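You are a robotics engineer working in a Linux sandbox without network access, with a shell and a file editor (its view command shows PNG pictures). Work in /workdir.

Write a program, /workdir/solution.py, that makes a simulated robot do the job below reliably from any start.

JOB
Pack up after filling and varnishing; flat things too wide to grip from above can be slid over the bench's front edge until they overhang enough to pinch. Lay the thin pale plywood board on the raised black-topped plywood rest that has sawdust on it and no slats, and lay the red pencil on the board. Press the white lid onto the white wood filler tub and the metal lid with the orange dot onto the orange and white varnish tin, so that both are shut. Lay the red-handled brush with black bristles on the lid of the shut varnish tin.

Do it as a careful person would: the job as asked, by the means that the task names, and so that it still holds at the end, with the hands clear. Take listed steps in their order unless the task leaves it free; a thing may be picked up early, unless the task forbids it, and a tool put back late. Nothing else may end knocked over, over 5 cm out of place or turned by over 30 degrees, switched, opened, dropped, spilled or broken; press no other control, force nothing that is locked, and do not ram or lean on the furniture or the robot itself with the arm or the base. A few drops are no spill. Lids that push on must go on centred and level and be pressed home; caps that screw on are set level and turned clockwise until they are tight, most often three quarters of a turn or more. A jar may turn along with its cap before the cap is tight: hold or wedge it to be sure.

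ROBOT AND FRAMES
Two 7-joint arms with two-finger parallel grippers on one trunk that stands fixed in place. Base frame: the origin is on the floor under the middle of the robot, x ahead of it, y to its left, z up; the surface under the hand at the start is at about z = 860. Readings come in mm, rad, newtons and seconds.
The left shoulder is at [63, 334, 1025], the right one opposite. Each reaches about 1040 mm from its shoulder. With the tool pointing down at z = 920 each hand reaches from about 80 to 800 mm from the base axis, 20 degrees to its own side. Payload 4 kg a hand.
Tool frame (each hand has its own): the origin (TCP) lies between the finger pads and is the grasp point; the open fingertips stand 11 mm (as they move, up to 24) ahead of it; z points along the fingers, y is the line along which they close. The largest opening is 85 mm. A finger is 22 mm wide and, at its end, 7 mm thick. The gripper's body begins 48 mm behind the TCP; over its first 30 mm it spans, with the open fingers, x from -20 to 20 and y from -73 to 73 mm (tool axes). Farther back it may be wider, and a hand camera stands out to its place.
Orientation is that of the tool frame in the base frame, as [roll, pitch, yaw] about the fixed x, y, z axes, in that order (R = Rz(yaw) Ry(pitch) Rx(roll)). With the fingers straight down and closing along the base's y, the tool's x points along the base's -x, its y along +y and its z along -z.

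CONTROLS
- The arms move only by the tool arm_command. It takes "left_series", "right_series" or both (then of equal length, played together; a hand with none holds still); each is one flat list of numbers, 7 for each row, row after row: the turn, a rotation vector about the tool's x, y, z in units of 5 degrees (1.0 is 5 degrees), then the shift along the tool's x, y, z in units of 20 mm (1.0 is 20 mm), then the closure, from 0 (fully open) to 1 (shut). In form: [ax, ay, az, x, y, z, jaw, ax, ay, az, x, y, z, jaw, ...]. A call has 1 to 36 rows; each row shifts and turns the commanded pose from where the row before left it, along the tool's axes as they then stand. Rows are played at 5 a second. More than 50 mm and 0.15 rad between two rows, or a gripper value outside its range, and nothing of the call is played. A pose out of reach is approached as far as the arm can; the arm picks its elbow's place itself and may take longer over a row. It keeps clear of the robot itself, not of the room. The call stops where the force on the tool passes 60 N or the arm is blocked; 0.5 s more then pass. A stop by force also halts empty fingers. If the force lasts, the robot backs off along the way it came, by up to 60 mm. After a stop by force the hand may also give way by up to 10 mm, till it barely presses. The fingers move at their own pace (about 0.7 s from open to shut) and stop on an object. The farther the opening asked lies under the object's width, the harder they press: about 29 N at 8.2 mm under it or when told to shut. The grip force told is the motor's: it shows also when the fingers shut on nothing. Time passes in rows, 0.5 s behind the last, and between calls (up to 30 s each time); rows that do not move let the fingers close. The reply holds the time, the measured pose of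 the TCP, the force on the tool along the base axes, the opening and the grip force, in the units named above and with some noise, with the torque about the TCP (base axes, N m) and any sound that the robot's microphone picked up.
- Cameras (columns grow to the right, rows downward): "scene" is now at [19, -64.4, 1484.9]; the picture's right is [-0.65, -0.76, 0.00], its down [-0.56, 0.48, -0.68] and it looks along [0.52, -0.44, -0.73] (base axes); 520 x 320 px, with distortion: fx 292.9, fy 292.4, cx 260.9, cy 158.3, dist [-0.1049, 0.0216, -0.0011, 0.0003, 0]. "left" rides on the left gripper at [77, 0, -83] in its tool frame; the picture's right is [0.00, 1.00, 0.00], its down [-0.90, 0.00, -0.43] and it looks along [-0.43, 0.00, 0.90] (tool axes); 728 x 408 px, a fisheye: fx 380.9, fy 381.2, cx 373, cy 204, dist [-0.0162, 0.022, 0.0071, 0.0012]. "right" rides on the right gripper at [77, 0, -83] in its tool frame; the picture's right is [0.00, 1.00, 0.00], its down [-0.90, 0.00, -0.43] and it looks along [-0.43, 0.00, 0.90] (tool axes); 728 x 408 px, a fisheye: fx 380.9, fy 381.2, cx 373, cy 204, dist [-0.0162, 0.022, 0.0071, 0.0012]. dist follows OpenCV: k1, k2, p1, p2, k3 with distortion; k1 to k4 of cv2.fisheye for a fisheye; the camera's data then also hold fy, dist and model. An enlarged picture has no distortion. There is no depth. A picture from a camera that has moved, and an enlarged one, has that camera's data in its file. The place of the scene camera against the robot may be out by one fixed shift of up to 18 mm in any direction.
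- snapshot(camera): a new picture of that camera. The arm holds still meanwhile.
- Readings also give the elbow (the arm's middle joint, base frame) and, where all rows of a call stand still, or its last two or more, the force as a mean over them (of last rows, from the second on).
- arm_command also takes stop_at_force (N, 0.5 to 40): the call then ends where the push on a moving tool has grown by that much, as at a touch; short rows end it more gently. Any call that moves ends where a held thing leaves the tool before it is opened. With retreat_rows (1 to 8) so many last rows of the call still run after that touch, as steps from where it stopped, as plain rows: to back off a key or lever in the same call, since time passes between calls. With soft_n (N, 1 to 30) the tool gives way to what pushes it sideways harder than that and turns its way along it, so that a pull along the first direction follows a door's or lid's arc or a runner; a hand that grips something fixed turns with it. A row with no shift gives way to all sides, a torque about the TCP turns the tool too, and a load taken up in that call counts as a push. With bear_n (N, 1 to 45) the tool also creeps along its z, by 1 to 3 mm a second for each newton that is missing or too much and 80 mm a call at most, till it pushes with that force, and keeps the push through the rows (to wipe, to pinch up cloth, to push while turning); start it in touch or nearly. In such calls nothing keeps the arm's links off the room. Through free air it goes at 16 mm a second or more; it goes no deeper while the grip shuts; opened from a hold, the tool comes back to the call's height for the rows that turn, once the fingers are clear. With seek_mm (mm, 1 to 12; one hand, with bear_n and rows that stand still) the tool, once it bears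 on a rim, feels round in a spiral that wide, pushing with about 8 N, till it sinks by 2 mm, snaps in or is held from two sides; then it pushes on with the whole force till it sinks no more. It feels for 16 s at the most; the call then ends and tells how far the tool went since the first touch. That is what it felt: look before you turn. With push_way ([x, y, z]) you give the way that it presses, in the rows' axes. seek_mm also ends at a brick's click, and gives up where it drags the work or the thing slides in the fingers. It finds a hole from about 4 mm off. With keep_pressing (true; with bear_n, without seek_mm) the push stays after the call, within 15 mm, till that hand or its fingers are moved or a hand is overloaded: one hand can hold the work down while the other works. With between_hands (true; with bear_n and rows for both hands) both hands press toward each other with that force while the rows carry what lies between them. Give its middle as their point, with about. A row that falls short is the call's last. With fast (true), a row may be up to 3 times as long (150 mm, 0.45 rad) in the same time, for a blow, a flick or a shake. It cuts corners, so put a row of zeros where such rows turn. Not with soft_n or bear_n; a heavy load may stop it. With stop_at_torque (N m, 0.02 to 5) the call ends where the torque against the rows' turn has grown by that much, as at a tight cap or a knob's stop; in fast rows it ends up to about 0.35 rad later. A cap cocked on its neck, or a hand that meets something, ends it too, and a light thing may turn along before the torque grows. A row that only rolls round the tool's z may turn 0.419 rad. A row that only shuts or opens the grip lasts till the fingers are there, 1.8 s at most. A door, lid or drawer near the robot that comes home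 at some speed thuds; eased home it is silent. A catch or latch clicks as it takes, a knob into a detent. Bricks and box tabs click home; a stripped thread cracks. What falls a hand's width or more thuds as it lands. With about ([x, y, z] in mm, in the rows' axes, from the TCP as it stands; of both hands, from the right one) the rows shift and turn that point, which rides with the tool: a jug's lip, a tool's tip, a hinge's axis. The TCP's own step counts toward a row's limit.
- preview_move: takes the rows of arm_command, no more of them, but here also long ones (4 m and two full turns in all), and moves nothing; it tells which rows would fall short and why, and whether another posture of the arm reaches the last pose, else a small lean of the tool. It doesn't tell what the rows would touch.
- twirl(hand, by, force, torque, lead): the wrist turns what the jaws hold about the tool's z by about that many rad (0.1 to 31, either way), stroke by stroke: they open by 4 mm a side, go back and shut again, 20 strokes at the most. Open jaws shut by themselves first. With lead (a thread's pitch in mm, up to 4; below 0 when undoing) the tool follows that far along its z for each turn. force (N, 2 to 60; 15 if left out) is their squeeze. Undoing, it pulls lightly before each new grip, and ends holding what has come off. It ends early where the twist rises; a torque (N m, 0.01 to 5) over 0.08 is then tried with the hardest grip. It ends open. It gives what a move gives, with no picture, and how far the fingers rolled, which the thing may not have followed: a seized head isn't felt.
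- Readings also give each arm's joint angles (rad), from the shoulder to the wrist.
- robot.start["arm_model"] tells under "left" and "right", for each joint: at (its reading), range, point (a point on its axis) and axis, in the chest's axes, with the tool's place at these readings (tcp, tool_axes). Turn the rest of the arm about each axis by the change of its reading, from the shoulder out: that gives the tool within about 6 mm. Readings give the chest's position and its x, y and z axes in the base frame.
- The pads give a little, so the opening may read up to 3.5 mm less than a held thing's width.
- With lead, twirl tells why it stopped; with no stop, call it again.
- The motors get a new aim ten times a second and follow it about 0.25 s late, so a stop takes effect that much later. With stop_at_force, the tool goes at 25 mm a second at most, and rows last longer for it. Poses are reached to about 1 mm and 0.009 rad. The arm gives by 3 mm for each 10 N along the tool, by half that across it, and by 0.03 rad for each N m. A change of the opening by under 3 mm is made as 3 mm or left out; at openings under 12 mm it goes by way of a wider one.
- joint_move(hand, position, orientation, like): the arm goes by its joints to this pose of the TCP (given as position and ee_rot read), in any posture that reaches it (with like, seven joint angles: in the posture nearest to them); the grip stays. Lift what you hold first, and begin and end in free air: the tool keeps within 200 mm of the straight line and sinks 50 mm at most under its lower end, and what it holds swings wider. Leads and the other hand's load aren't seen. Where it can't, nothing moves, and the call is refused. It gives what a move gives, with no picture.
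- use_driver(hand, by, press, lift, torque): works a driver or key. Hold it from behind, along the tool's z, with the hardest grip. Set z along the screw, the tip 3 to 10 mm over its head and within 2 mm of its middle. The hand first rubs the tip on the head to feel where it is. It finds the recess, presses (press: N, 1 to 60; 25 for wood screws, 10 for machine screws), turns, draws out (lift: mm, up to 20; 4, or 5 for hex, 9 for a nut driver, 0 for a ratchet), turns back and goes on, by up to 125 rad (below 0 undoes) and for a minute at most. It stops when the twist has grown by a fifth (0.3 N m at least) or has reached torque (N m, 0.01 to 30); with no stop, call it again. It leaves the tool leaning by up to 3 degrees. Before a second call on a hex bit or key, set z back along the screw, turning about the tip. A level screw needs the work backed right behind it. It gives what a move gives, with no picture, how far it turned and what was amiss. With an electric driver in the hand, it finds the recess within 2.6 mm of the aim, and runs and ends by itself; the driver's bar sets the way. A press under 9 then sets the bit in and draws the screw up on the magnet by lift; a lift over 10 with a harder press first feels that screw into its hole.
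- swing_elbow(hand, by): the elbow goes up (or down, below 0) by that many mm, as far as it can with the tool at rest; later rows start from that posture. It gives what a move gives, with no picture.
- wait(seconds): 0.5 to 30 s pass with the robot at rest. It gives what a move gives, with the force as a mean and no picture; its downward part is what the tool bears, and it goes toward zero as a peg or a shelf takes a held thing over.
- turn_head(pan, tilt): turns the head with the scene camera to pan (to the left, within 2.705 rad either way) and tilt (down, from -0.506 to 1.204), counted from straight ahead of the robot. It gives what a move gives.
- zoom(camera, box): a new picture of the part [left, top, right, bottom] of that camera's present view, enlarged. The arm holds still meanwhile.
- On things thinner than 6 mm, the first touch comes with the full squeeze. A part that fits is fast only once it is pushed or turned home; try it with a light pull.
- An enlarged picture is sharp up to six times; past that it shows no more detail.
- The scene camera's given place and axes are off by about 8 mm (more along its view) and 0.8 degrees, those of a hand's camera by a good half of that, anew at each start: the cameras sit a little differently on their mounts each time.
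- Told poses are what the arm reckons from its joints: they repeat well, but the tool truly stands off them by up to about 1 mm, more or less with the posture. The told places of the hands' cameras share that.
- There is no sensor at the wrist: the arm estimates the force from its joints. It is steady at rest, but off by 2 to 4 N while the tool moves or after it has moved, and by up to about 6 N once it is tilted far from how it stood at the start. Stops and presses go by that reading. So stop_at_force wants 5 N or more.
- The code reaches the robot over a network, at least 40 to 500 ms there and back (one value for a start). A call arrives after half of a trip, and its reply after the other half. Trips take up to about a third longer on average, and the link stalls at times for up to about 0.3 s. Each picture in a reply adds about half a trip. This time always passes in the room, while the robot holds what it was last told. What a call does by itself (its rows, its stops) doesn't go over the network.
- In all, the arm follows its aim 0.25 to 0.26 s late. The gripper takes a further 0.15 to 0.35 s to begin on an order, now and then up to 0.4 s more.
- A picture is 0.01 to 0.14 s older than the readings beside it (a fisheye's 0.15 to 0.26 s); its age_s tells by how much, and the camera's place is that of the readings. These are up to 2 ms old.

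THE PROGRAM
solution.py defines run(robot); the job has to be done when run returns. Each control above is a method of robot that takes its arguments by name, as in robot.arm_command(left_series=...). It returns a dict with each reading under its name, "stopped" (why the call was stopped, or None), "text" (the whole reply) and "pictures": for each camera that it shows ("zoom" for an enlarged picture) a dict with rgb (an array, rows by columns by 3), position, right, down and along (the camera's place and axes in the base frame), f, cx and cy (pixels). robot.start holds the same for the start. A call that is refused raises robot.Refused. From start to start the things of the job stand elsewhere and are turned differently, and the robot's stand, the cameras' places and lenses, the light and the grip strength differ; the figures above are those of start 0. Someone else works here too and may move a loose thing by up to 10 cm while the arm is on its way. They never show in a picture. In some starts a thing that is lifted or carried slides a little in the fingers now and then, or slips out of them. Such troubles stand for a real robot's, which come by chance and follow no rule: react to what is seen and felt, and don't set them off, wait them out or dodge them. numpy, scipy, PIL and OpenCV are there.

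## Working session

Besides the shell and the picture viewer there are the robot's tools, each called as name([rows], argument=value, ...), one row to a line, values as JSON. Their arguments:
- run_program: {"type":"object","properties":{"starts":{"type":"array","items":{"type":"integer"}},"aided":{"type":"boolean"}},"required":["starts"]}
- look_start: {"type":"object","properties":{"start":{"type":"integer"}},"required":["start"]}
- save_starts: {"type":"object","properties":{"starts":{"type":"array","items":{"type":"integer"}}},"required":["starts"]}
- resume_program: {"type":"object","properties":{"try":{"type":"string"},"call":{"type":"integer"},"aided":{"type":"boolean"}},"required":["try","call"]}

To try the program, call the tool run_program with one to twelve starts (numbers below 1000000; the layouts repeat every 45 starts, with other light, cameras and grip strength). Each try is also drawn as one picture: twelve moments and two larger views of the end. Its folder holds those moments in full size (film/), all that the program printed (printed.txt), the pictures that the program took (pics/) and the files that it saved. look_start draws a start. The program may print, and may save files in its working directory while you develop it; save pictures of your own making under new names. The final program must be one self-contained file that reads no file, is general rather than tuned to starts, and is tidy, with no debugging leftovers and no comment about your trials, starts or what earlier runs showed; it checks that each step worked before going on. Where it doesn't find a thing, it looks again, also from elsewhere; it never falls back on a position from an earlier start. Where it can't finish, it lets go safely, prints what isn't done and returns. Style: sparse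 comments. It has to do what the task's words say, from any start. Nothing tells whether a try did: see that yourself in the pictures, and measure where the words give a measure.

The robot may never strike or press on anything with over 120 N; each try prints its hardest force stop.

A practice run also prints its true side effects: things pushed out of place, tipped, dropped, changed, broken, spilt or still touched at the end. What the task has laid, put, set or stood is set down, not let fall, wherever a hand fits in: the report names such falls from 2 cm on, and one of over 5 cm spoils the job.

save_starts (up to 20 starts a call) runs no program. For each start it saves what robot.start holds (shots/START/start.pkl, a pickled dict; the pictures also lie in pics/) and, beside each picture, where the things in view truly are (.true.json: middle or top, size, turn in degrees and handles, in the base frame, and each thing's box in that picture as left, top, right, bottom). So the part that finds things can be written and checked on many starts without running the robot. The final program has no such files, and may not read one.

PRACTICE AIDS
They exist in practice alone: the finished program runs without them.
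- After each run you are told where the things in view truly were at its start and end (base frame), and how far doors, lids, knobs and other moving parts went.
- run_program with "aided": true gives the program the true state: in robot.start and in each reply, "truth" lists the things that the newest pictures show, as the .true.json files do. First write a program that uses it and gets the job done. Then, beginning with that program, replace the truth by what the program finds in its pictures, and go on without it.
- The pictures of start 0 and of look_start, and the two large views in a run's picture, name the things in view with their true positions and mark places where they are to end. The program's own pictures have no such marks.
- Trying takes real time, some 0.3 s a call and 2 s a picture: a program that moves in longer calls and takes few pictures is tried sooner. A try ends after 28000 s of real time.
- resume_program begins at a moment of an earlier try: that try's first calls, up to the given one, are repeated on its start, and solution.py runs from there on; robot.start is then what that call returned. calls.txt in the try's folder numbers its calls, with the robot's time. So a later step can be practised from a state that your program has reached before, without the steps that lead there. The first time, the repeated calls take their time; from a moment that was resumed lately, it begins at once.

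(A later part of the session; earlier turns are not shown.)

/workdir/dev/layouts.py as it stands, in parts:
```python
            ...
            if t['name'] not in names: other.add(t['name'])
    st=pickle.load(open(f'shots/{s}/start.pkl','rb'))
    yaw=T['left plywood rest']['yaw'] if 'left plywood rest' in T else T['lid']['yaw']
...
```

run_program(starts=[1], aided=true)

```text
start 1: the program ran to its end; ended at 27 s after 25 calls; force stops 0; side effects: none; picture: runs/005_start1/film.png
truly, at the start (base frame, mm): plywood shim middle [604.0, 62.0, 864.0], turned -90.0 degrees; left plywood rest top [510.0, 330.0, 970.0], turned -90.0 degrees; wood filler tub middle [773.0, -165.0, 917.0], turned 113.0 degrees; wood varnish tin middle [720.0, -290.0, 918.0], turned -90.0 degrees; glue brush middle [720.0, -407.0, 867.0], turned -13.0 degrees; lid middle [460.0, -270.0, 862.0], turned -90.0 degrees; pencil middle [624.0, -118.0, 864.0], turned 80.0 degrees; spare clamp pad middle [625.0, 187.0, 974.0], turned -65.0 degrees; filler tub lid middle [460.0, -100.0, 865.0], turned -90.0 degrees; sanded pine slat middle [463.0, -652.0, 1000.0], turned -90.0 degrees; sanded pine slat middle [434.0, -652.0, 980.0], turned -90.0 degrees; rough cut pine slat middle [493.0, -658.0, 1020.0], turned -90.0 degrees; sanded pine slat middle [475.0, -656.0, 980.0], turned -90.0 degrees; rough cut pine slat middle [534.0, -654.0, 1020.0], turned -90.0 degrees; sanded pine slat middle [505.0, -661.0, 1000.0], turned -90.0 degrees; sanded pine slat middle [517.0, -652.0, 980.0], turned -90.0 degrees
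truly, at the end (base frame, mm): plywood shim middle [604.0, 62.0, 864.0], turned -90.0 degrees; left plywood rest top [510.0, 330.0, 970.0], turned -90.0 degrees; wood filler tub middle [773.0, -165.0, 917.0], turned 113.0 degrees; wood varnish tin middle [720.0, -290.0, 918.0], turned -90.0 degrees; glue brush middle [720.0, -407.0, 867.0], turned -13.0 degrees; lid middle [460.0, -270.0, 862.0], turned -90.0 degrees; pencil middle [624.0, -118.0, 864.0], turned 80.0 degrees; filler tub lid middle [460.0, -100.0, 865.0], turned -90.0 degrees; spare clamp pad middle [625.0, 187.0, 974.0], turned -65.0 degrees; rough cut pine slat middle [534.0, -654.0, 1020.0], turned -90.0 degrees; rough cut pine slat middle [493.0, -658.0, 1020.0], turned -90.0 degrees; sanded pine slat middle [463.0, -652.0, 1000.0], turned -90.0 degrees; rough cut pine slat middle [576.0, -654.0, 1020.0], turned -90.0 degrees; sanded pine slat middle [517.0, -652.0, 980.0], turned -90.0 degrees; sanded pine slat middle [505.0, -661.0, 1000.0], turned -90.0 degrees; sanded pine slat middle [475.0, -656.0, 980.0], turned -90.0 degrees
': [85.0, 6.0, 6.0], 'yaw': 90.0, 'tilt': 11, 'foot_top_z': [859.0, 867.0]}, {'name': 'sanded pine slat', 'centre': [600.0, -655.0, 980.0], 'size': [300.0, 38.0, 20.0], 'yaw': -90.0, 'tilt': 0, 'foot_top_z': [970.0, 990.0]}, {'name': 'rough cut pine slat', 'centre': [576.0, -654.0, 1020.0], 'size': [300.0, 38.0, 20.0], 'yaw': -90.0, 'tilt': 0, 'foot_top_z': [1010.0, 1030.0]}]}
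3.1132431030273438 [500, -320, 1100] clock: 18.6
left_position: [372.1, 55.3, 1161.0]
left_ee_rot: [3.141, 0.0, 3.141]
left_contact_force: [-0.1, -0.4, 0.3]
left_moment: [0.01, 0.06, -0.04]
left_gripper_width: 85.1
left_grasp_force: 0.1
left_joint angles: [0.737, 0.248, 0.026, 1.203, -0.007, 1.691, 2.429]
left_elbow: [140.0, 264.0, 1432.8]
right_position: [501.1, -319.2, 1099.5]
right_ee_rot: [-3.138, 0.599, -2.539]
right_contact_force: [-0.5, 0.4, 0.9]
right_moment: [-0.16, -0.14, 0.02]
right_gripper_width: 85.1
right_grasp_force: 0.1
right_joint angles: [2.009, -1.112, 0.862, 1.864, 1.117, 1.475, 2.717]
right_elbow: [226.0, -666.0, 1216.0]
right joints allow a turn about the tool's z of: [6.283, -0.349]
chest position: [-0.1, -0.1, 1024.7]
chest axes: [[1.0, 0.0, 0.0], [0.0, 1.0, 0.0], [0.0, 0.0, 1.0]]
head pan, tilt: [0.094, 0.838] dict_keys([]) dict_keys(['stopped', 'text', 'clock', 'left_position', 'left_ee_rot', 'left_contact_force', 'left_moment', 'left_gripper_width', 'left_grasp_force', 'left_joint angles', 'left_elbow', 'right_position', 'right_ee_rot', 'right_contact_force', 'right_moment', 'right_gripper_width', 'right_grasp_force', 'right_joint angles', 'right_elbow', "right joints allow a turn about the tool's z of", 'chest position', 'chest axes', 'head pan, tilt', 'truth', 'pictures'])
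[-3.14159265  0.6        -2.54159265]
clock: 20.4
left_position: [372.1, 55.3, 1161.1]
left_ee_rot: [3.141, 0.0, 3.141]
left_contact_force: [-0.2, -0.5, 0.3]
left_moment: [0.03, 0.03, -0.04]
left_gripper_width: 85.1
left_grasp_force: 0.0
left_joint angles: [0.737, 0.248, 0.026, 1.203, -0.007, 1.691, 2.429]
left_elbow: [140.0, 264.0, 1432.8]
right_position: [501.0, -319.3, 1099.6]
right_ee_rot: [-3.138, 0.599, -2.539]
right_contact_force: [-0.6, 0.4, 0.9]
right_moment: [-0.16, -0.13, 0.03]
right_gripper_width: 85.1
right_grasp_force: 0.1
right_joint angles: [2.007, -1.112, 0.862, 1.864, 1.117, 1.475, 2.717]
right_elbow: [226.0, -667.1, 1215.9]
chest position: [-0.1, -0.1, 1024.7]
chest axes: [[1.0, 0.0, 0.0], [0.0, 1.0, 0.0], [0.0, 0.0, 1.0]]
head pan, tilt: [0.002, 1.201] dict_keys([])
```

```bash
cd /workdir; ls -R runs/005_start1; cat runs/005_start1/calls.txt | cut -c1-200; cut -c1-1200 runs/005_start1/printed.txt | head -90
```

```text
runs/005_start1:
calls.txt
film
film.png
pics
printed.txt
solution.py

runs/005_start1/film:
00_0s.png
01_0s.png
02_5s.png
03_5s.png
04_11s.png
05_11s.png
06_19s.png
07_19s.png
08_25s.png
09_25s.png
10_27s.png
11_27s.png

runs/005_start1/pics:
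000_left.json
000_left.png
000_right.json
000_right.png
000_scene.json
000_scene.png
003_zoom.json
003_zoom.png
004_right.json
004_right.png
007_right.json
007_right.png
011_right.json
011_right.png
017_right.json
017_right.png
020_right.json
020_right.png
024_right.json
024_right.png
1 0.2 s preview_move
2 2.2 s arm_command
3 2.5 s zoom
4 2.9 s snapshot
5 3.2 s preview_move
6 4.8 s arm_command
7 5.0 s snapshot
8 5.4 s preview_move
9 7.2 s arm_command
10 7.4 s snapshot
11 7.8 s preview_move
12 9.5 s arm_command
13 9.8 s preview_move
14 11.4 s arm_command
15 11.7 s snapshot
16 12.1 s preview_move
17 14.8 s arm_command
18 15.0 s snapshot
19 15.4 s preview_move
20 18.6 s arm_command
21 18.8 s snapshot
22 20.4 s turn_head
23 22.5 s turn_head
24 24.7 s turn_head
25 27.2 s turn_head
dict_keys(['plywood shim', 'left plywood rest', 'wood filler tub', 'wood varnish tin', 'glue brush', 'lid', 'pencil', 'spare clamp pad', 'filler tub lid', 'sanded pine slat', 'rough cut pine slat'])
PREVIEW {'stopped': None, 'text': 'every row is in reach', 'every row is in reach': '', 'truth': [{'name': 'plywood shim', 'centre': [604.0, 62.0, 864.0], 'size': [140.0, 270.0, 9.0], 'yaw': -90.0, 'tilt': 0, 'foot_top_z': [860.0, 869.0]}, {'name': 'left plywood rest', 'top': [510.0, 330.0, 970.0], 'size': [260.0, 200.0], 'yaw': -90.0}, {'name': 'wood filler tub', 'centre': [773.0, -165.0, 917.0], 'size': [80.0, 80.0, 113.0], 'yaw': 113.0, 'tilt': 0, 'foot_top_z': [860.0, 973.0]}, {'name': 'wood varnish tin', 'centre': [720.0, -290.0, 918.0], 'size': [106.0, 106.0, 117.0], 'yaw': -90.0, 'tilt': 0, 'foot_top_z': [860.0, 977.0]}, {'name': 'glue brush', 'centre': [720.0, -407.0, 867.0], 'size': [176.0, 41.0, 13.0], 'yaw': -13.0, 'tilt': 0, 'foot_top_z': [860.0, 873.0], 'handles': [[670.0, -395.0, 866.0]]},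 {'name': 'lid', 'centre': [460.0, -270.0, 862.0], 'size': [105.0, 105.0, 4.0], 'yaw': -90.0, 'tilt': 0, 'foot_top_z': [860.0, 863.0]}, {'name': 'pencil', 'centre': [624.0, -118.0, 864.0], 'size': [172.0, 8.0, 8.0], 'yaw': 80.0, 'tilt': 0, 'foot_top_z': [860.0, 868.0]}, {'name': 'spare clamp pad', 'centre': [625.0, 187.0, 974.0], 'size': [22.0, 16.0, 8.0], 'yaw': -65.0, 'tilt': 0, 'f
2.5178394317626953 [480, -185, 1000] clock: 2.2
left_position: [372.2, 55.3, 1160.9]
left_ee_rot: [3.141, 0.0, 3.141]
left_contact_force: [0.0, -0.6, 0.0]
left_moment: [0.12, 0.07, 0.07]
left_gripper_width: 85.1
left_grasp_force: 0.1
left_joint angles: [0.737, 0.25, 0.026, 1.203, -0.007, 1.691, 2.429]
left_elbow: [140.0, 263.7, 1433.0]
right_position: [480.8, -185.3, 999.8]
right_ee_rot: [-3.14, 0.0, -3.142]
right_contact_force: [0.3, -1.9, 0.1]
right_moment: [0.15, 0.11, 0.02]
right_gripper_width: 85.1
right_grasp_force: 0.0
right_joint angles: [2.69, -0.632, 1.89, 1.587, 0.611, 1.374, 2.274]
right_elbow: [285.0, -423.8, 1367.9]
right joints allow a turn about the tool's z of: [5.585, -1.222]
chest position: [-0.1, -0.1, 1024.7]
chest axes: [[1.0, 0.0001, 0.0], [-0.0001, 1.0, 0.0], [0.0, 0.0, 1.0]]
head pan, tilt: [0.094, 0.838] dict_keys([]) dict_keys(['stopped', 'text', 'clock', 'left_position', 'left_ee_rot', 'left_contact_force', 'left_moment', 'left_gripper_width', 'left_grasp_force', 'left_joint angles', 'left_elbow', 'right_position', 'right_ee_rot', 'right_contact_force', 'right_moment', 'right_gripper_width', 'right_grasp_force', 'right_joint angles', 'right_elbow', "right joints allow a turn about the tool's z of", 'chest position', 'chest axes', 'head pan, tilt', 'truth', 'pictures'])
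{'position': array([ 403.5, -185. , 1082.4]), 'right': array([ 9.0e-04,  1.0e+00, -1.6e-03]), 'down': array([ 9.021e-01, -2.000e-04,  4.314e-01]), 'along': array([ 0.4314, -0.0017, -0.9021]), 'f': 441.2, 'cx': 738.3, 'cy': 565.7, 'age_s': 0.206} (728, 728, 3) 1.16 times; it has an f, cx and cy of its own
taken dict_keys(['stopped', 'text', 'taken', 'truth', 'pictures'])
PREVIEW {'stopped': None, 'text': 'every row is in reach', 'every row is in reach': '', 'truth': [{'name': 'plywood shim', 'centre': [604.0, 62.0, 864.0], 'size': [140.0, 270.0, 9.0], 'yaw': -90.0, 'tilt': 0, 'foot_top_z': [860.0, 869.0]}, {'name': 'left plywood rest', 'top': [510.0, 330.0, 970.0], 'size': [260.0, 200.0], 'yaw': -90.0}, {'name': 'wood filler tub', 'centre': [773.0, -165.0, 917.0], 'size': [80.0, 80.0, 113.0], 'yaw': 113.0, 'tilt': 0, 'foot_top_z': [860.0, 973.0]}, {'name': 'wood varnish tin', 'centre': [720.0, -290.0, 918.0], 'size': [106.0, 106.0, 117.0], 'yaw': -90.0, 'tilt': 0, 'foot_top_z': [860.0, 977.0]}, {'name': 'glue brush', 'centre': [720.0, -407.0, 867.0], 'size': [176.0, 41.0, 13.0], 'yaw': -13.0, 'tilt': 0, 'foot_top_z': [860.0, 873.0], 'handles': [[670.0, -395.0, 866.0]]}, {'name': 'lid', 'centre': [460.0, -270.0, 862.0], 'size': [105.0, 105.0, 4.0], 'yaw': -90.0, 'tilt': 0, 'foot_top_z': [860.0, 863.0]}, {'name': 'pencil', 'centre': [624.0, -118.0, 864.0], 'size': [172.0, 8.0, 8.0], 'yaw': 80.0, 'tilt': 0, 'foot_top_z': [860.0, 868.0]}, {'name': 'filler tub lid', 'centre': [460.0, -100.0, 865.0], 'size': [88.0, 88.0, 10.0], 'yaw': -90.0, 'tilt': 0, '
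1.7429780960083008 [400, -270, 930] clock: 4.8
left_position: [372.1, 55.2, 1161.0]
left_ee_rot: [3.141, 0.0, 3.141]
left_contact_force: [-0.3, -0.6, 0.1]
left_moment: [0.13, 0.05, 0.04]
left_gripper_width: 85.1
left_grasp_force: 0.0
left_joint angles: [0.737, 0.248, 0.026, 1.203, -0.007, 1.691, 2.429]
left_elbow: [140.0, 263.7, 1433.0]
right_position: [399.4, -269.9, 930.6]
right_ee_rot: [3.141, 0.003, 3.142]
right_contact_force: [0.5, -1.0, 0.1]
right_moment: [0.16, 0.12, -0.01]
right_gripper_width: 85.1
right_grasp_force: 0.1
right_joint angles: [2.314, -0.552, 1.777, 2.033, 0.625, 1.072, 2.307]
right_elbow: [214.9, -480.0, 1386.1]
right joints allow a turn about the tool's z of: [5.934, -1.396]
chest position: [-0.1, -0.1, 1024.7]
chest axes: [[1.0, 0.0, 0.0], [0.0, 1.0, 0.0], [0.0, 0.0, 1.0]]
head pan, tilt: [0.094, 0.838] dict_keys([]) dict_keys(['stopped', 'text', 'clock', 'left_position', 'left_ee_rot', 'left_contact_force', 'left_moment', 'left_gripper_width', 'left_grasp_force', 'left_joint angles', 'left_elbow', 'right_position', 'right_ee_rot', 'right_contact_force', 'right_moment', 'right_gripper_width', 'right_grasp_force', 'right_joint angles', 'right_elbow', "right joints allow a turn about the tool's z of", 'chest position', 'chest axes', 'head pan, tilt', 'truth', 'pictures'])
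PREVIEW {'stopped': None, 'text': 'every row is in reach', 'every row is in reach': '', 'truth': [{'name': 'plywood shim', 'centre': [604.0, 62.0, 864.0], 'size': [140.0, 270.0, 9.0], 'yaw': -90.0, 'tilt': 0, 'foot_top_z': [860.0, 869.0]}, {'name': 'left plywood rest', 'top': [510.0, 330.0, 970.0], 'size': [260.0, 200.0], 'yaw': -90.0}, {'name': 'wood filler tub', 'centre': [773.0, -165.0, 917.0], 'size': [80.0, 80.0, 113.0], 'yaw': 113.0, 'tilt': 0, 'foot_top_z': [860.0, 973.0]}, {'name': 'wood varnish tin', 'centre': [720.0, -290.0, 918.0], 'size': [106.0, 106.0, 117.0], 'yaw': -90.0, 'tilt': 0, 'foot_top_z': [860.0, 977.0]}, {'name': 'glue brush', 'centre': [720.0, -407.0, 867.0], 'size': [176.0, 41.0, 13.0], 'yaw': -13.0, 'tilt': 0, 'foot_top_z': [860.0, 873.0], 'handles': [[670.0, -395.0, 866.0]]}, {'name': 'lid', 'centre': [460.0, -270.0, 862.0], 'size': [105.0, 105.0, 4.0], 'yaw': -90.0, 'tilt': 0, 'foot_top_z': [860.0, 863.0]}, {'name': 'pencil', 'centre': [624.0, -118.0, 864.0], 'size': [172.0, 8.0, 8.0], 'yaw': 80.0, 'tilt': 0, 'foot_top_z': [860.0, 868.0]}, {'name': 'filler tub lid', 'centre': [460.0, -100.0, 865.0], 'size': [88.0, 88.0, 10.0], 'yaw': -90.0, 'tilt': 0, '
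2.2848827838897705 [400, -100, 930] clock: 7.2
left_position: [372.1, 55.1, 1160.9]
left_ee_rot: [3.14, 0.0, 3.141]
left_contact_force: [-0.3, -0.3, 0.0]
left_moment: [0.1, 0.07, 0.0]
left_gripper_width: 85.1
left_grasp_force: 0.1
left_joint angles: [0.737, 0.25, 0.026, 1.201, -0.005, 1.693, 2.429]
left_elbow: [141.1, 264.0, 1432.8]
right_position: [400.2, -99.9, 929.4]
right_ee_rot: [-3.138, 0.0, 3.14]
right_contact_force: [0.7, -0.2, 0.2]
right_moment: [0.03, 0.07, -0.01]
right_gripper_width: 85.1
right_grasp_force: 0.0
right_joint angles: [2.934, -0.621, 1.976, 1.829, 0.635, 1.131, 1.955]
right_elbow: [297.9, -365.0, 1369.9]
right joints allow a turn about the tool's z of: [5.236, -1.745]
chest position: [-0.1, -0.1, 1024.7]
chest axes: [[1.0, 0.0, 0.0], [0.0, 1.0, 0.0], [0.0, 0.0, 1.0]]
head pan, tilt: [0.094, 0.838] dict_keys([]) dict_keys(['stopped', 'text', 'clock', 'left_position', 'left_ee_rot', 'left_contact_force', 'left_moment', 'left_gripper_width', 'left_grasp_force', 'left_joint angles', 'left_elbow', 'right_position', 'right_ee_rot', 'right_contact_force', 'right_moment', 'right_gripper_width', 'right_grasp_force', 'right_joint angles', 'right_elbow', "right joints allow a turn about the tool's z of", 'chest position', 'chest axes', 'head pan, tilt', 'truth', 'pictures'])
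PREVIEW {'stopped': None, 'text': 'every row is in reach', 'every row is in reach': '', 'truth': [{'name': 'plywood shim', 'centre': [604.0, 62.0, 864.0], 'size': [140.0, 270.0, 9.0], 'yaw': -90.0, 'tilt': 0, 'foot_top_z': [860.0, 869.0]}, {'name': 'left plywood rest', 'top': [510.0, 330.0, 970.0], 'size': [260.0, 200.0], 'yaw': -90.0}, {'name': 'wood filler tub', 'centre': [773.0, -165.0, 917.0], 'size': [80.0, 80.0, 113.0], 'yaw': 113.0, 'tilt': 0, 'foot_top_z': [860.0, 973.0]}, {'name': 'wood varnish tin', 'centre': [720.0, -290.0, 918.0], 'size': [106.0, 106.0, 117.0], 'yaw': -90.0, 'tilt': 0, 'foot_top_z': [860.0, 977.0]}, {'name': 'glue brush', 'centre': [720.0, -407.0, 867.0], 'size': [176.0, 41.0, 13.0], 'yaw': -13.0, 'tilt': 0, 'foot_top_z': [860.0, 873.0], 'handles': [[670.0, -395.0, 866.0]]}, {'name': 'lid', 'centre': [460.0, -270.0, 862.0], 'size': [105.0, 105.0, 4.0], 'yaw': -90.0, 'tilt': 0, 'foot_top_z': [860.0, 863.0]}, {'name': 'pencil', 'centre': [624.0, -118.0, 864.0], 'size': [172.0, 8.0, 8.0], 'yaw': 80.0, 'tilt': 0, 'foot_top_z': [860.0, 868.0]}, {'name': 'filler tub lid', 'centre': [460.0, -100.0, 865.0], 'size': [88.0, 88.0, 10.0], 'yaw': -90.0, 'tilt': 0, '
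2.0328922271728516 [500, -200, 1060] clock: 9.5
left_position: [372.0, 55.2, 1161.1]
left_ee_rot: [3.141, 0.0, 3.141]
left_contact_force: [-0.2, -0.5, 0.0]
left_moment: [0.13, 0.07, 0.0]
left_gripper_width: 85.1
left_grasp_force: 0.0
left_joint angles: [0.737, 0.248, 0.026, 1.203, -0.007, 1.691, 2.429]
left_elbow: [140.0, 264.0, 1432.8]
right_position: [500.5, -200.8, 1060.4]
right_ee_rot: [3.135, -0.005, -3.14]
right_contact_force: [-0.1, -0.8, -1.1]
right_moment: [0.05, 0.12, -0.05]
right_gripper_width: 85.1
right_grasp_force: 0.1
right_joint angles: [2.679, -0.611, 1.874, 1.389, 0.571, 1.55, 2.386]
right_elbow: [278.2, -423.1, 1372.9]
right joints allow a turn about the tool's z of: [5.76, -1.047]
chest position: [-0.1, -0.1, 1024.7]
chest axes: [[1.0, 0.0, 0.0], [0.0, 1.0, 0.0], [0.0, 0.0, 1.0]]
```

View /workdir/runs/005_start1/film.png

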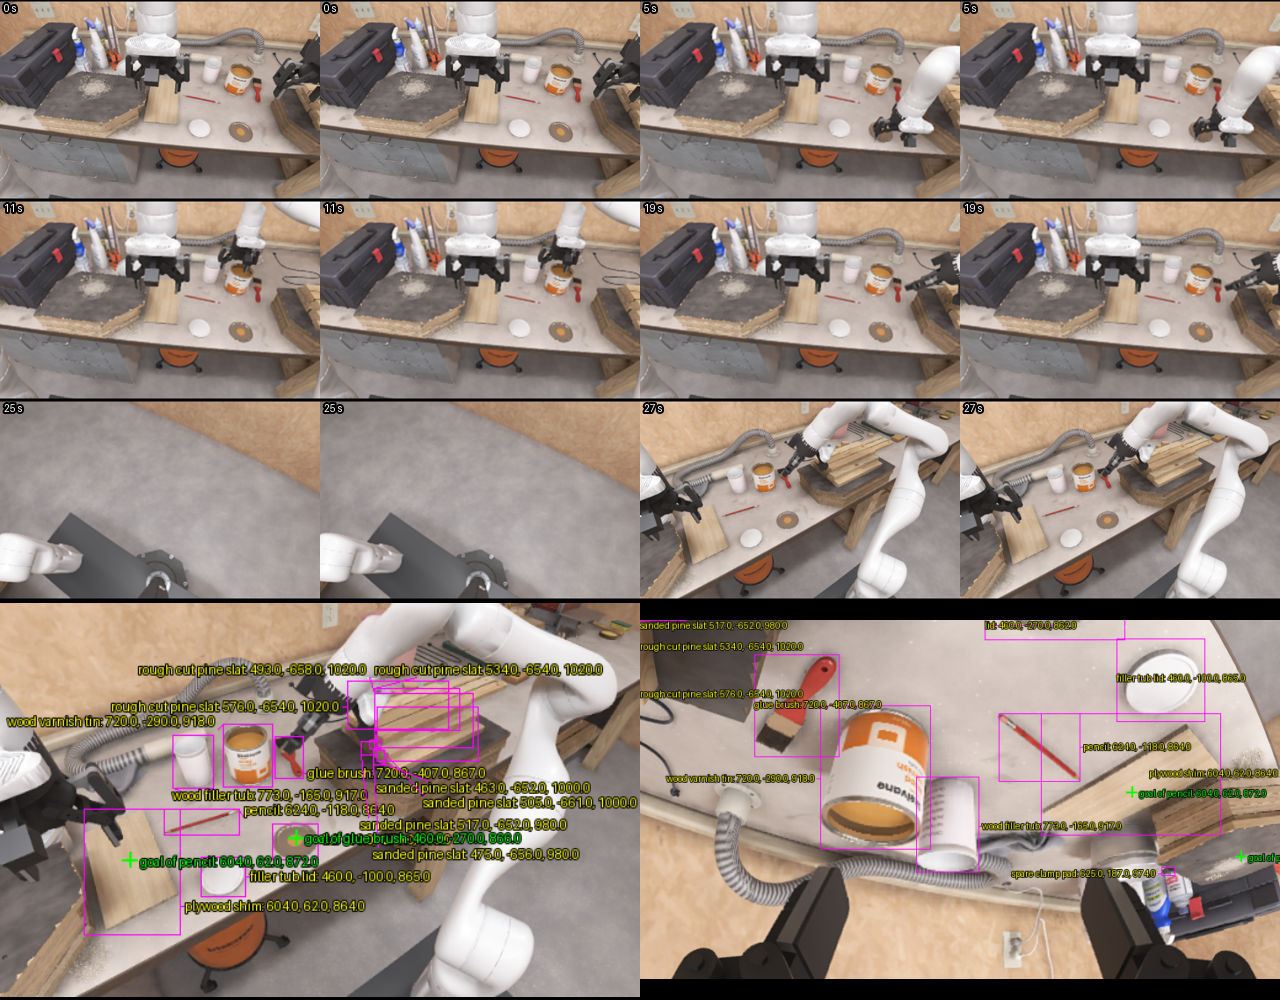

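```bash
cd /workdir; cat > dev/mont.py <<'E'
import cv2,sys,numpy as np
# mont.py out cols scale files...
out,cols,sc=sys.argv[1],int(sys.argv[2]),float(sys.argv[3])
ims=[]
for f in sys.argv[4:]:
    im=cv2.imread(f)
    im=cv2.resize(im,None,fx=sc,fy=sc,interpolation=cv2.INTER_AREA if sc<1 else cv2.INTER_CUBIC)
    p=f.split('/')
    cv2.putText(im,(p[1][-9:]+' ' if len(p)>2 else '')+p[-1][:-4],(3,12),0,0.42,(0,255,255),1)
    ims.append(im)
H=max(i.shape[0] for i in ims);W=max(i.shape[1] for i in ims)
rows=(len(ims)+cols-1)//cols
M=np.zeros((rows*H,cols*W,3),np.uint8)
for k,i in enumerate(ims): M[k//cols*H:k//cols*H+i.shape[0],k%cols*W:k%cols*W+i.shape[1]]=i
cv2.imwrite(out,M)
E
python3 dev/mont.py pics/m1.png 2 1 runs/005_start1/pics/0{04,07,11,17,20,24}_right.png
```

```text
(no output)
```

View /workdir/pics/m1.png

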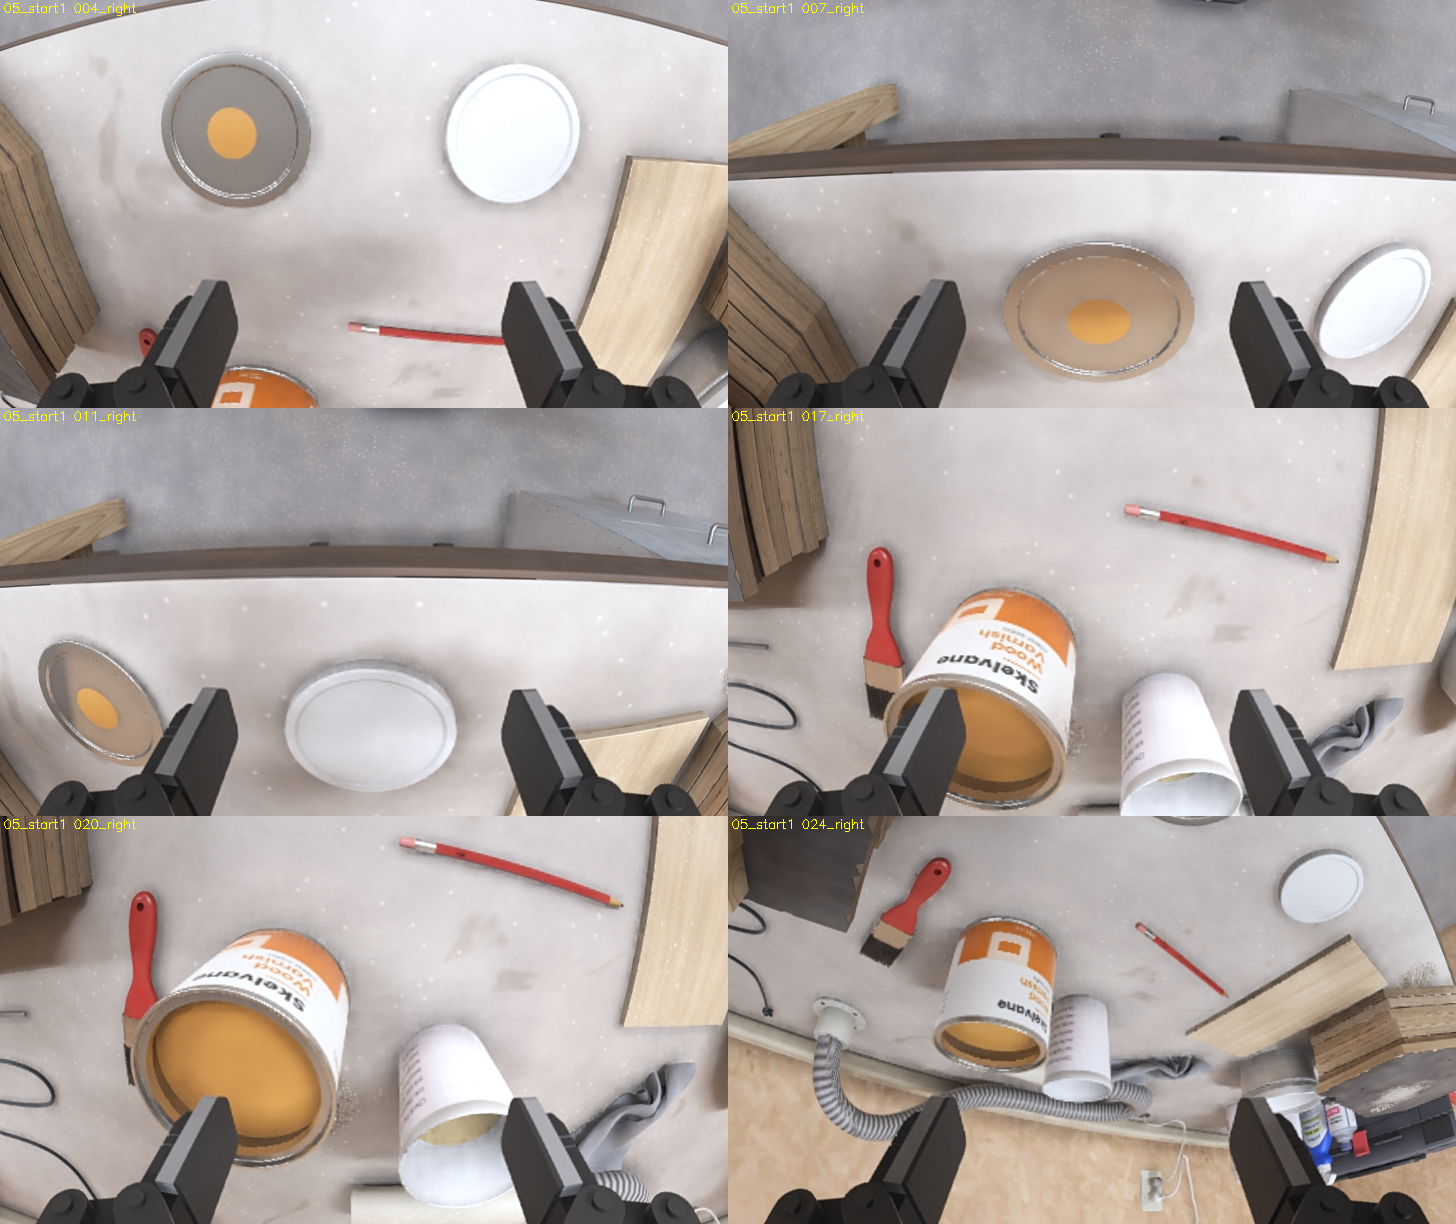

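```bash
cd /workdir; cat > dev/common.py <<'E'
import json,pickle,numpy as np,cv2
def load_pic(base):
    c=json.load(open(base+'.json'))
    for k in ['position','right','down','along','dist']:
        if k in c: c[k]=np.array(c[k],float)
    c['rgb']=cv2.imread(base+'.png')[:,:,::-1].copy()
    return c
def truth(s):
    T={}
    for c in ['scene','left','right']:
        for t in json.load(open(f'/workdir/shots/{s}/pics/000_{c}.true.json'))['things']: T[t['name']]=t
    return T
def bench(s):
    T=truth(s); a=np.radians(T['left plywood rest']['yaw'])
    return np.array(T['left plywood rest']['top'][:2]),np.array([np.cos(a),np.sin(a)]),np.array([-np.sin(a),np.cos(a)])
def project(c,P):
    d=P-c['position']; x=d@c['right']; y=d@c['down']; z=d@c['along']
    m=c.get('model')
    if m=='fisheye':
        r=np.hypot(x,y)+1e-9; th=np.arctan2(r,z); k=c['dist']; t2=th*th
        td=th*(1+t2*(k[0]+t2*(k[1]+t2*(k[2]+t2*k[3])))); a=x/r*td; b=y/r*td
    else:
        ok=z>1; z=np.maximum(z,1); a=x/z;b=y/z
        if m=='radial':
            k=c['dist']; r2=a*a+b*b; g=1+r2*(k[0]+r2*(k[1]+r2*k[4]))
            a,b=a*g+2*k[2]*a*b+k[3]*(r2+2*a*a),b*g+k[2]*(r2+2*b*b)+2*k[3]*a*b
        a=np.where(ok,a,1e3)
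    return np.stack([c['f']*a+c['cx'],c.get('fy',c['f'])*b+c['cy']],-1)
def ortho(c,B,z,u0,u1,v0,v1,res):
    o,u,v=B
    U,V=np.meshgrid(np.arange(u0,u1,res),np.arange(v1,v0,-res))
    P=np.dstack([o[0]+U*u[0]+V*v[0],o[1]+U*u[1]+V*v[1],np.full(U.shape,z)])
    q=project(c,P).astype(np.float32)
    return cv2.remap(c['rgb'],q[...,0],q[...,1],cv2.INTER_LINEAR)
E
cat > dev/map.py <<'E'
import sys; sys.path.insert(0,'dev')
from common import *
out=[]
for z in (860,970):
    L=[]
    for s in range(45):
        st=pickle.load(open(f'shots/{s}/start.pkl','rb'))
        for c in ['scene','left','right']:
            im=ortho(st['pictures'][c],bench(s),z,-350,1250,-250,550,1.25).astype(np.float16)
            im[im.sum(2)==0]=np.nan
            if c!='scene' or s%4==0: L.append(im)
    L=np.array(L)
    M=np.vstack([np.nan_to_num(np.nanmedian(L[:,i:i+40].astype(np.float32),0)) for i in range(0,L.shape[1],40)]).astype(np.uint8)[:,:,::-1].copy()
    for u in range(-300,1250,100):
        for v in range(-200,550,100):
            p=(int((u+350)/1.25),int((550-v)/1.25)); cv2.drawMarker(M,p,(255,0,0),0,7)
            if v==-200: cv2.putText(M,str(u),p,0,0.4,(0,255,255))
            if u==-300: cv2.putText(M,str(v),p,0,0.4,(0,255,255))
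    out.append(M)
cv2.imwrite('pics/map.png',np.vstack(out))
E
python3 -W ignore dev/map.py; python3 - <<'E'
import sys; sys.path.insert(0,'/workdir/dev')
from common import *
seen=set()
for s in range(45):
    o,u,v=bench(s)
    for c in ['scene','left','right']:
      for t in json.load(open(f'/workdir/shots/{s}/pics/000_{c}.true.json'))['things']:
        if 'centre' not in t: continue
        p=np.array(t['centre'][:2])-o
        key=t['name']
        if 'slat' in key: key=(key,round(p@v/10),t['centre'][2])
        if key not in seen:
            seen.add(key); print(t['name'],round(p@u),round(p@v),t['size'],t['foot_top_z'])
E
```

```text
plywood shim 268 94 [140.0, 270.0, 9.0] [860.0, 869.0]
wood filler tub 465 194 [80.0, 80.0, 113.0] [860.0, 973.0]
wood varnish tin 784 197 [106.0, 106.0, 117.0] [860.0, 977.0]
glue brush 607 250 [176.0, 41.0, 13.0] [860.0, 873.0]
lid 600 -49 [105.0, 105.0, 4.0] [860.0, 863.0]
pencil 506 69 [172.0, 8.0, 8.0] [860.0, 868.0]
filler tub lid 429 -50 [88.0, 88.0, 10.0] [860.0, 869.0]
spare clamp pad 142 115 [22.0, 16.0, 8.0] [970.0, 977.0]
sanded pine slat 982 -47 [300.0, 38.0, 20.0] [990.0, 1010.0]
sanded pine slat 982 -76 [300.0, 38.0, 20.0] [970.0, 990.0]
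rough cut pine slat 988 -17 [300.0, 38.0, 20.0] [1010.0, 1030.0]
sanded pine slat 986 -35 [300.0, 38.0, 20.0] [970.0, 990.0]
rough cut pine slat 984 24 [300.0, 38.0, 20.0] [1010.0, 1030.0]
sanded pine slat 991 -5 [300.0, 38.0, 20.0] [990.0, 1010.0]
sanded pine slat 982 7 [300.0, 38.0, 20.0] [970.0, 990.0]
rough cut pine slat 984 66 [300.0, 38.0, 20.0] [1010.0, 1030.0]
sanded pine slat 992 36 [300.0, 38.0, 20.0] [990.0, 1010.0]
alcohol bottle cap -145 200 [24.0, 24.0, 14.0] [1007.0, 1021.0]Traceback (most recent call last):
  File "<stdin>", line 13, in <module>
KeyError: 'size'
```

View /workdir/pics/map.png

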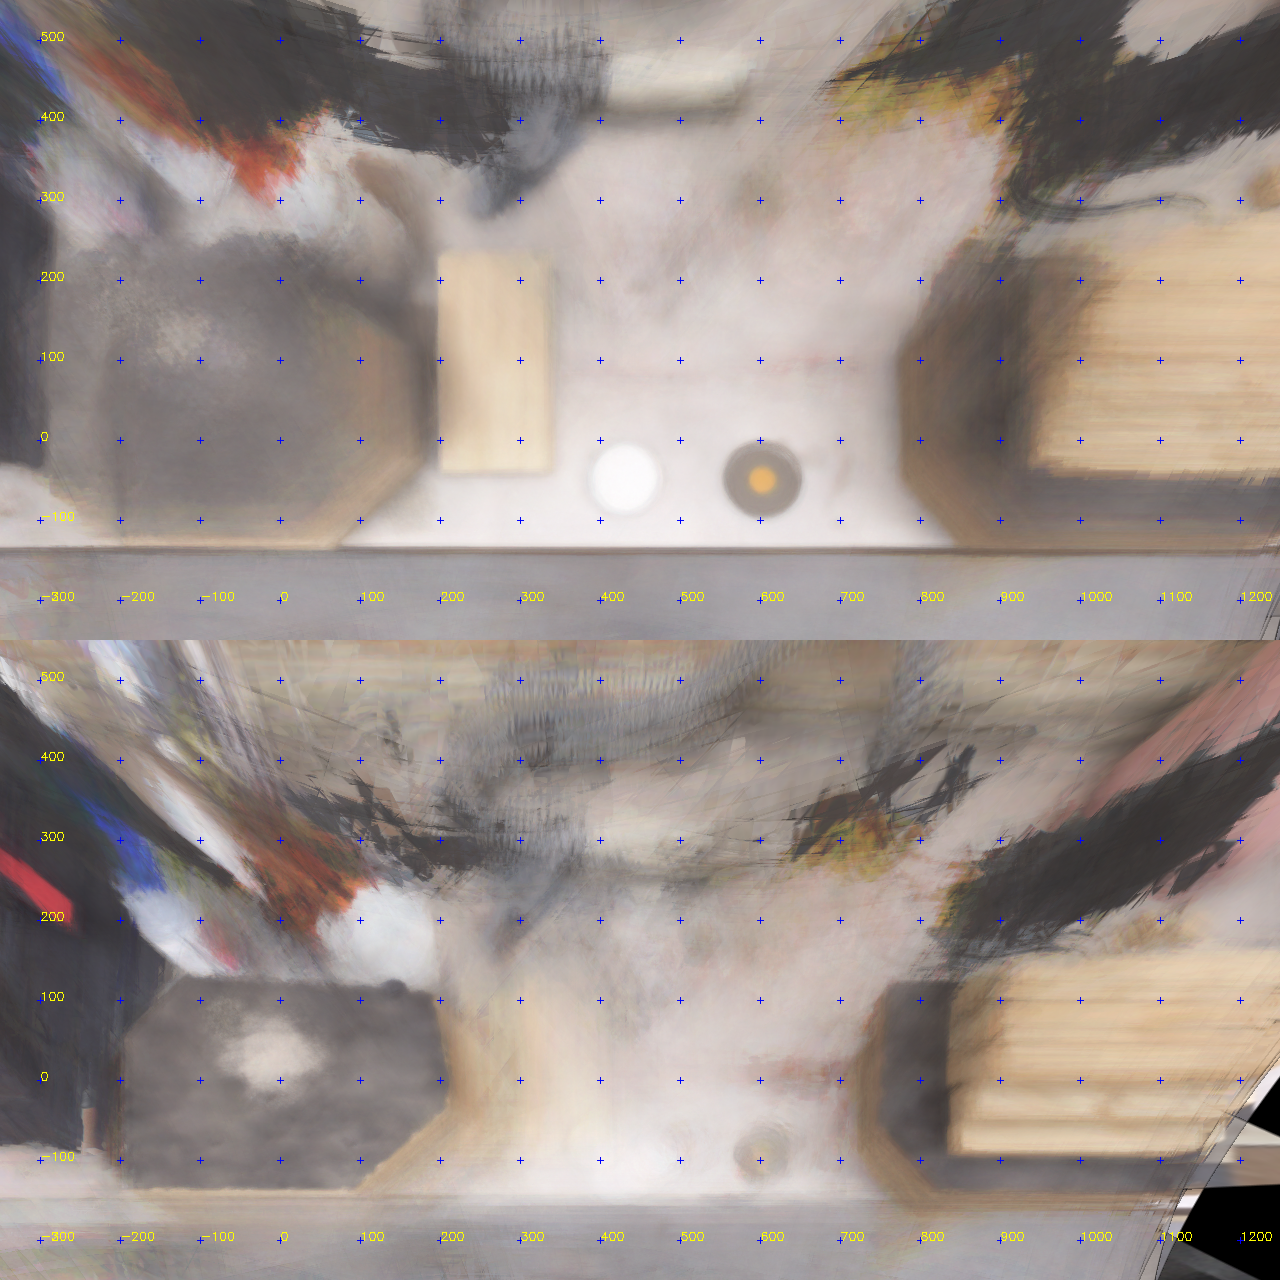

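```bash
cd /workdir; python3 - <<'E'
import sys; sys.path.insert(0,'/workdir/dev')
from common import *
seen=set()
for s in range(45):
    o,u,v=bench(s)
    for c in ['scene','left','right']:
      for t in json.load(open(f'/workdir/shots/{s}/pics/000_{c}.true.json'))['things']:
        if 'centre' not in t or 'slat' in t['name']: continue
        p=np.array(t['centre'][:2])-o
        key=t['name']
        if key not in seen:
            seen.add(key); print(t['name'],round(p@u),round(p@v),t['centre'][2],t.get('size'),t.get('foot_top_z'),t.get('yaw'))
for s in range(0,45):
    st=pickle.load(open(f'shots/{s}/start.pkl','rb'))
    if s%3==0 or s in (5,44): print(s,np.round(st['left_position']),np.round(st['left_joint angles'],1),np.round(st['right_position']),np.round(st['right_joint angles'],1),np.round(st['pictures']['scene']['position']))
E
```

```text
plywood shim 268 94 864.0 [140.0, 270.0, 9.0] [860.0, 869.0] -135.0
wood filler tub 465 194 917.0 [80.0, 80.0, 113.0] [860.0, 973.0] 42.0
wood varnish tin 784 197 918.0 [106.0, 106.0, 117.0] [860.0, 977.0] 24.0
glue brush 607 250 867.0 [176.0, 41.0, 13.0] [860.0, 873.0] -9.0
lid 600 -49 862.0 [105.0, 105.0, 4.0] [860.0, 863.0] -135.0
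pencil 506 69 864.0 [172.0, 8.0, 8.0] [860.0, 868.0] -142.0
filler tub lid 429 -50 865.0 [88.0, 88.0, 10.0] [860.0, 869.0] -135.0
spare clamp pad 142 115 974.0 [22.0, 16.0, 8.0] [970.0, 977.0] -110.0
alcohol bottle cap -145 200 1014.0 [24.0, 24.0, 14.0] [1007.0, 1021.0] -55.0
toolbox latch -263 203 1009.0 None None None
toolbox handle -328 207 1072.0 None None None
rubbing alcohol bottle -145 200 939.0 [64.0, 64.0, 158.0] [860.0, 1018.0] -55.0
toolbox lid -370 210 1049.0 None None None
blue spray bottle trigger -190 315 1056.0 None None None
black toolbox -370 210 927.0 [488.0, 207.0, 135.0] [860.0, 995.0] -4.0
white pail 102 220 903.0 [154.0, 150.0, 86.0] [860.0, 946.0] -90.0
grey shop rag 296 338 874.0 None None None
blue spray bottle -183 284 976.0 [96.0, 52.0, 232.0] [860.0, 1092.0] -166.0
hand brush -650 -30 899.0 [284.0, 36.0, 78.0] [860.0, 938.0] -84.0
0 [ 460.   -6. 1183.] [ 0.7  0.6 -0.1  0.6  0.1  1.9  2.4] [ 318. -440. 1216.] [-0.4 -0.1 -0.   1.4  0.   1.8 -2.7] [  19.  -64. 1485.]
3 [ 346.  531. 1130.] [-0.5  0.1  0.2  1.5 -0.   1.6 -2.5] [ 327. -186. 1185.] [ 0.5 -0.  -0.   1.4  0.   1.7  2.6] [  45.   20. 1490.]
5 [ 408.  440. 1161.] [-0.   0.1  0.3  1.4 -0.   1.7 -2.8] [ 375.   28. 1161.] [ 0.9  0.4  0.1  1.  -0.   1.8  2.3] [   5.   79. 1487.]
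6 [ 456.   58. 1156.] [ 0.5  0.4 -0.2  1.   0.1  1.8  2.5] [ 374. -268. 1194.] [ 1.9 -0.2  1.5  1.4  0.2  1.8  2.8] [  40.    7. 1481.]
9 [ 346.  531. 1130.] [-0.4  0.1  0.2  1.5 -0.   1.6 -2.5] [ 387. -249. 1155.] [-0.7  0.2 -1.2  1.4  0.2  1.6  2.7] [  48.    4. 1493.]
12 [ 371.   61. 1130.] [ 0.7  0.2 -0.   1.3  0.   1.6  2.4] [ 380. -388. 1159.] [-0.   0.   0.2  1.5 -0.   1.6 -3. ] [  43.   -2. 1485.]
15 [ 372.   54. 1183.] [ 0.7  0.3  0.   1.1 -0.   1.8  2.4] [ 422. -345. 1161.] [ 2.1 -0.6  1.4  1.4  0.6  1.8  2.6] [  46.   12. 1491.]
18 [ 454.  598. 1130.] [-0.4  0.4  0.4  1.1 -0.1  1.7 -2.4] [ 322. -194. 1229.] [ 0.7 -0.   0.2  1.3  0.   1.9  2.7] [  46.   24. 1495.]
21 [ 366.   88. 1215.] [ 0.6  0.2 -0.1  1.1  0.   1.9  2.5] [ 283. -248. 1243.] [ 1.4 -0.2  0.7  1.4  0.2  2.   2.5] [  43.   23. 1489.]
24 [ 438.  138. 1130.] [ 0.   0.3 -0.6  1.3  0.2  1.6  2.5] [ 409. -210. 1130.] [-0.5  0.3 -1.1  1.4  0.2  1.6  2.6] [  33.   20. 1475.]
27 [ 369.   73. 1130.] [ 0.6  0.2 -0.1  1.3  0.   1.6  2.4] [ 391. -242. 1166.] [-0.8  0.4 -1.5  1.4  0.4  1.7  2.5] [  34.   12. 1475.]
30 [ 377.   11. 1233.] [ 0.9  0.4  0.1  0.8 -0.1  2.   2.4] [ 354. -293. 1226.] [ 1.7 -0.2  1.2  1.3  0.2  1.9  2.7] [  33.   -5. 1473.]
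33 [ 471.  569. 1130.] [-0.2  0.4  0.6  1.1 -0.3  1.7 -2.4] [ 411. -356. 1173.] [ 1.1  0.3  1.7  1.4 -0.4  1.8 -2.6] [  46.    3. 1489.]
36 [ 454.  596. 1130.] [-0.3  0.4  0.5  1.1 -0.2  1.7 -2.4] [ 410. -209. 1151.] [-0.4  0.2 -1.   1.4  0.2  1.6  2.6] [  32.   11. 1472.]
39 [ 374.   44. 1224.] [ 0.9  0.3  0.3  0.9 -0.1  1.9  2.5] [ 304. -222. 1215.] [ 1.5 -0.2  0.8  1.4  0.1  1.8  2.5] [  38.   -5. 1478.]
42 [ 372.   53. 1178.] [ 0.7  0.3  0.   1.1 -0.   1.7  2.4] [ 412. -354. 1166.] [ 2.  -0.5  1.3  1.4  0.5  1.8  2.6] [ 4.100e+01 -1.000e+00  1.482e+03]
44 [ 459.  -22. 1185.] [ 0.7  0.6 -0.   0.5  0.   2.   2.4] [ 371. -397. 1198.] [ 0.2  0.   0.4  1.4 -0.   1.8 -2.9] [  19.  -51. 1475.]
```

```bash
cd /workdir; python3 dev/mont.py pics/m1.png 2 1.2 runs/005_start1/film/08_25s.png shots/22/pics/000_scene.png shots/37/pics/000_scene.png shots/42/pics/000_scene.png; cat runs/005_start1/film/*.json 2>/dev/null | head -3
```

```text
(no output)
```

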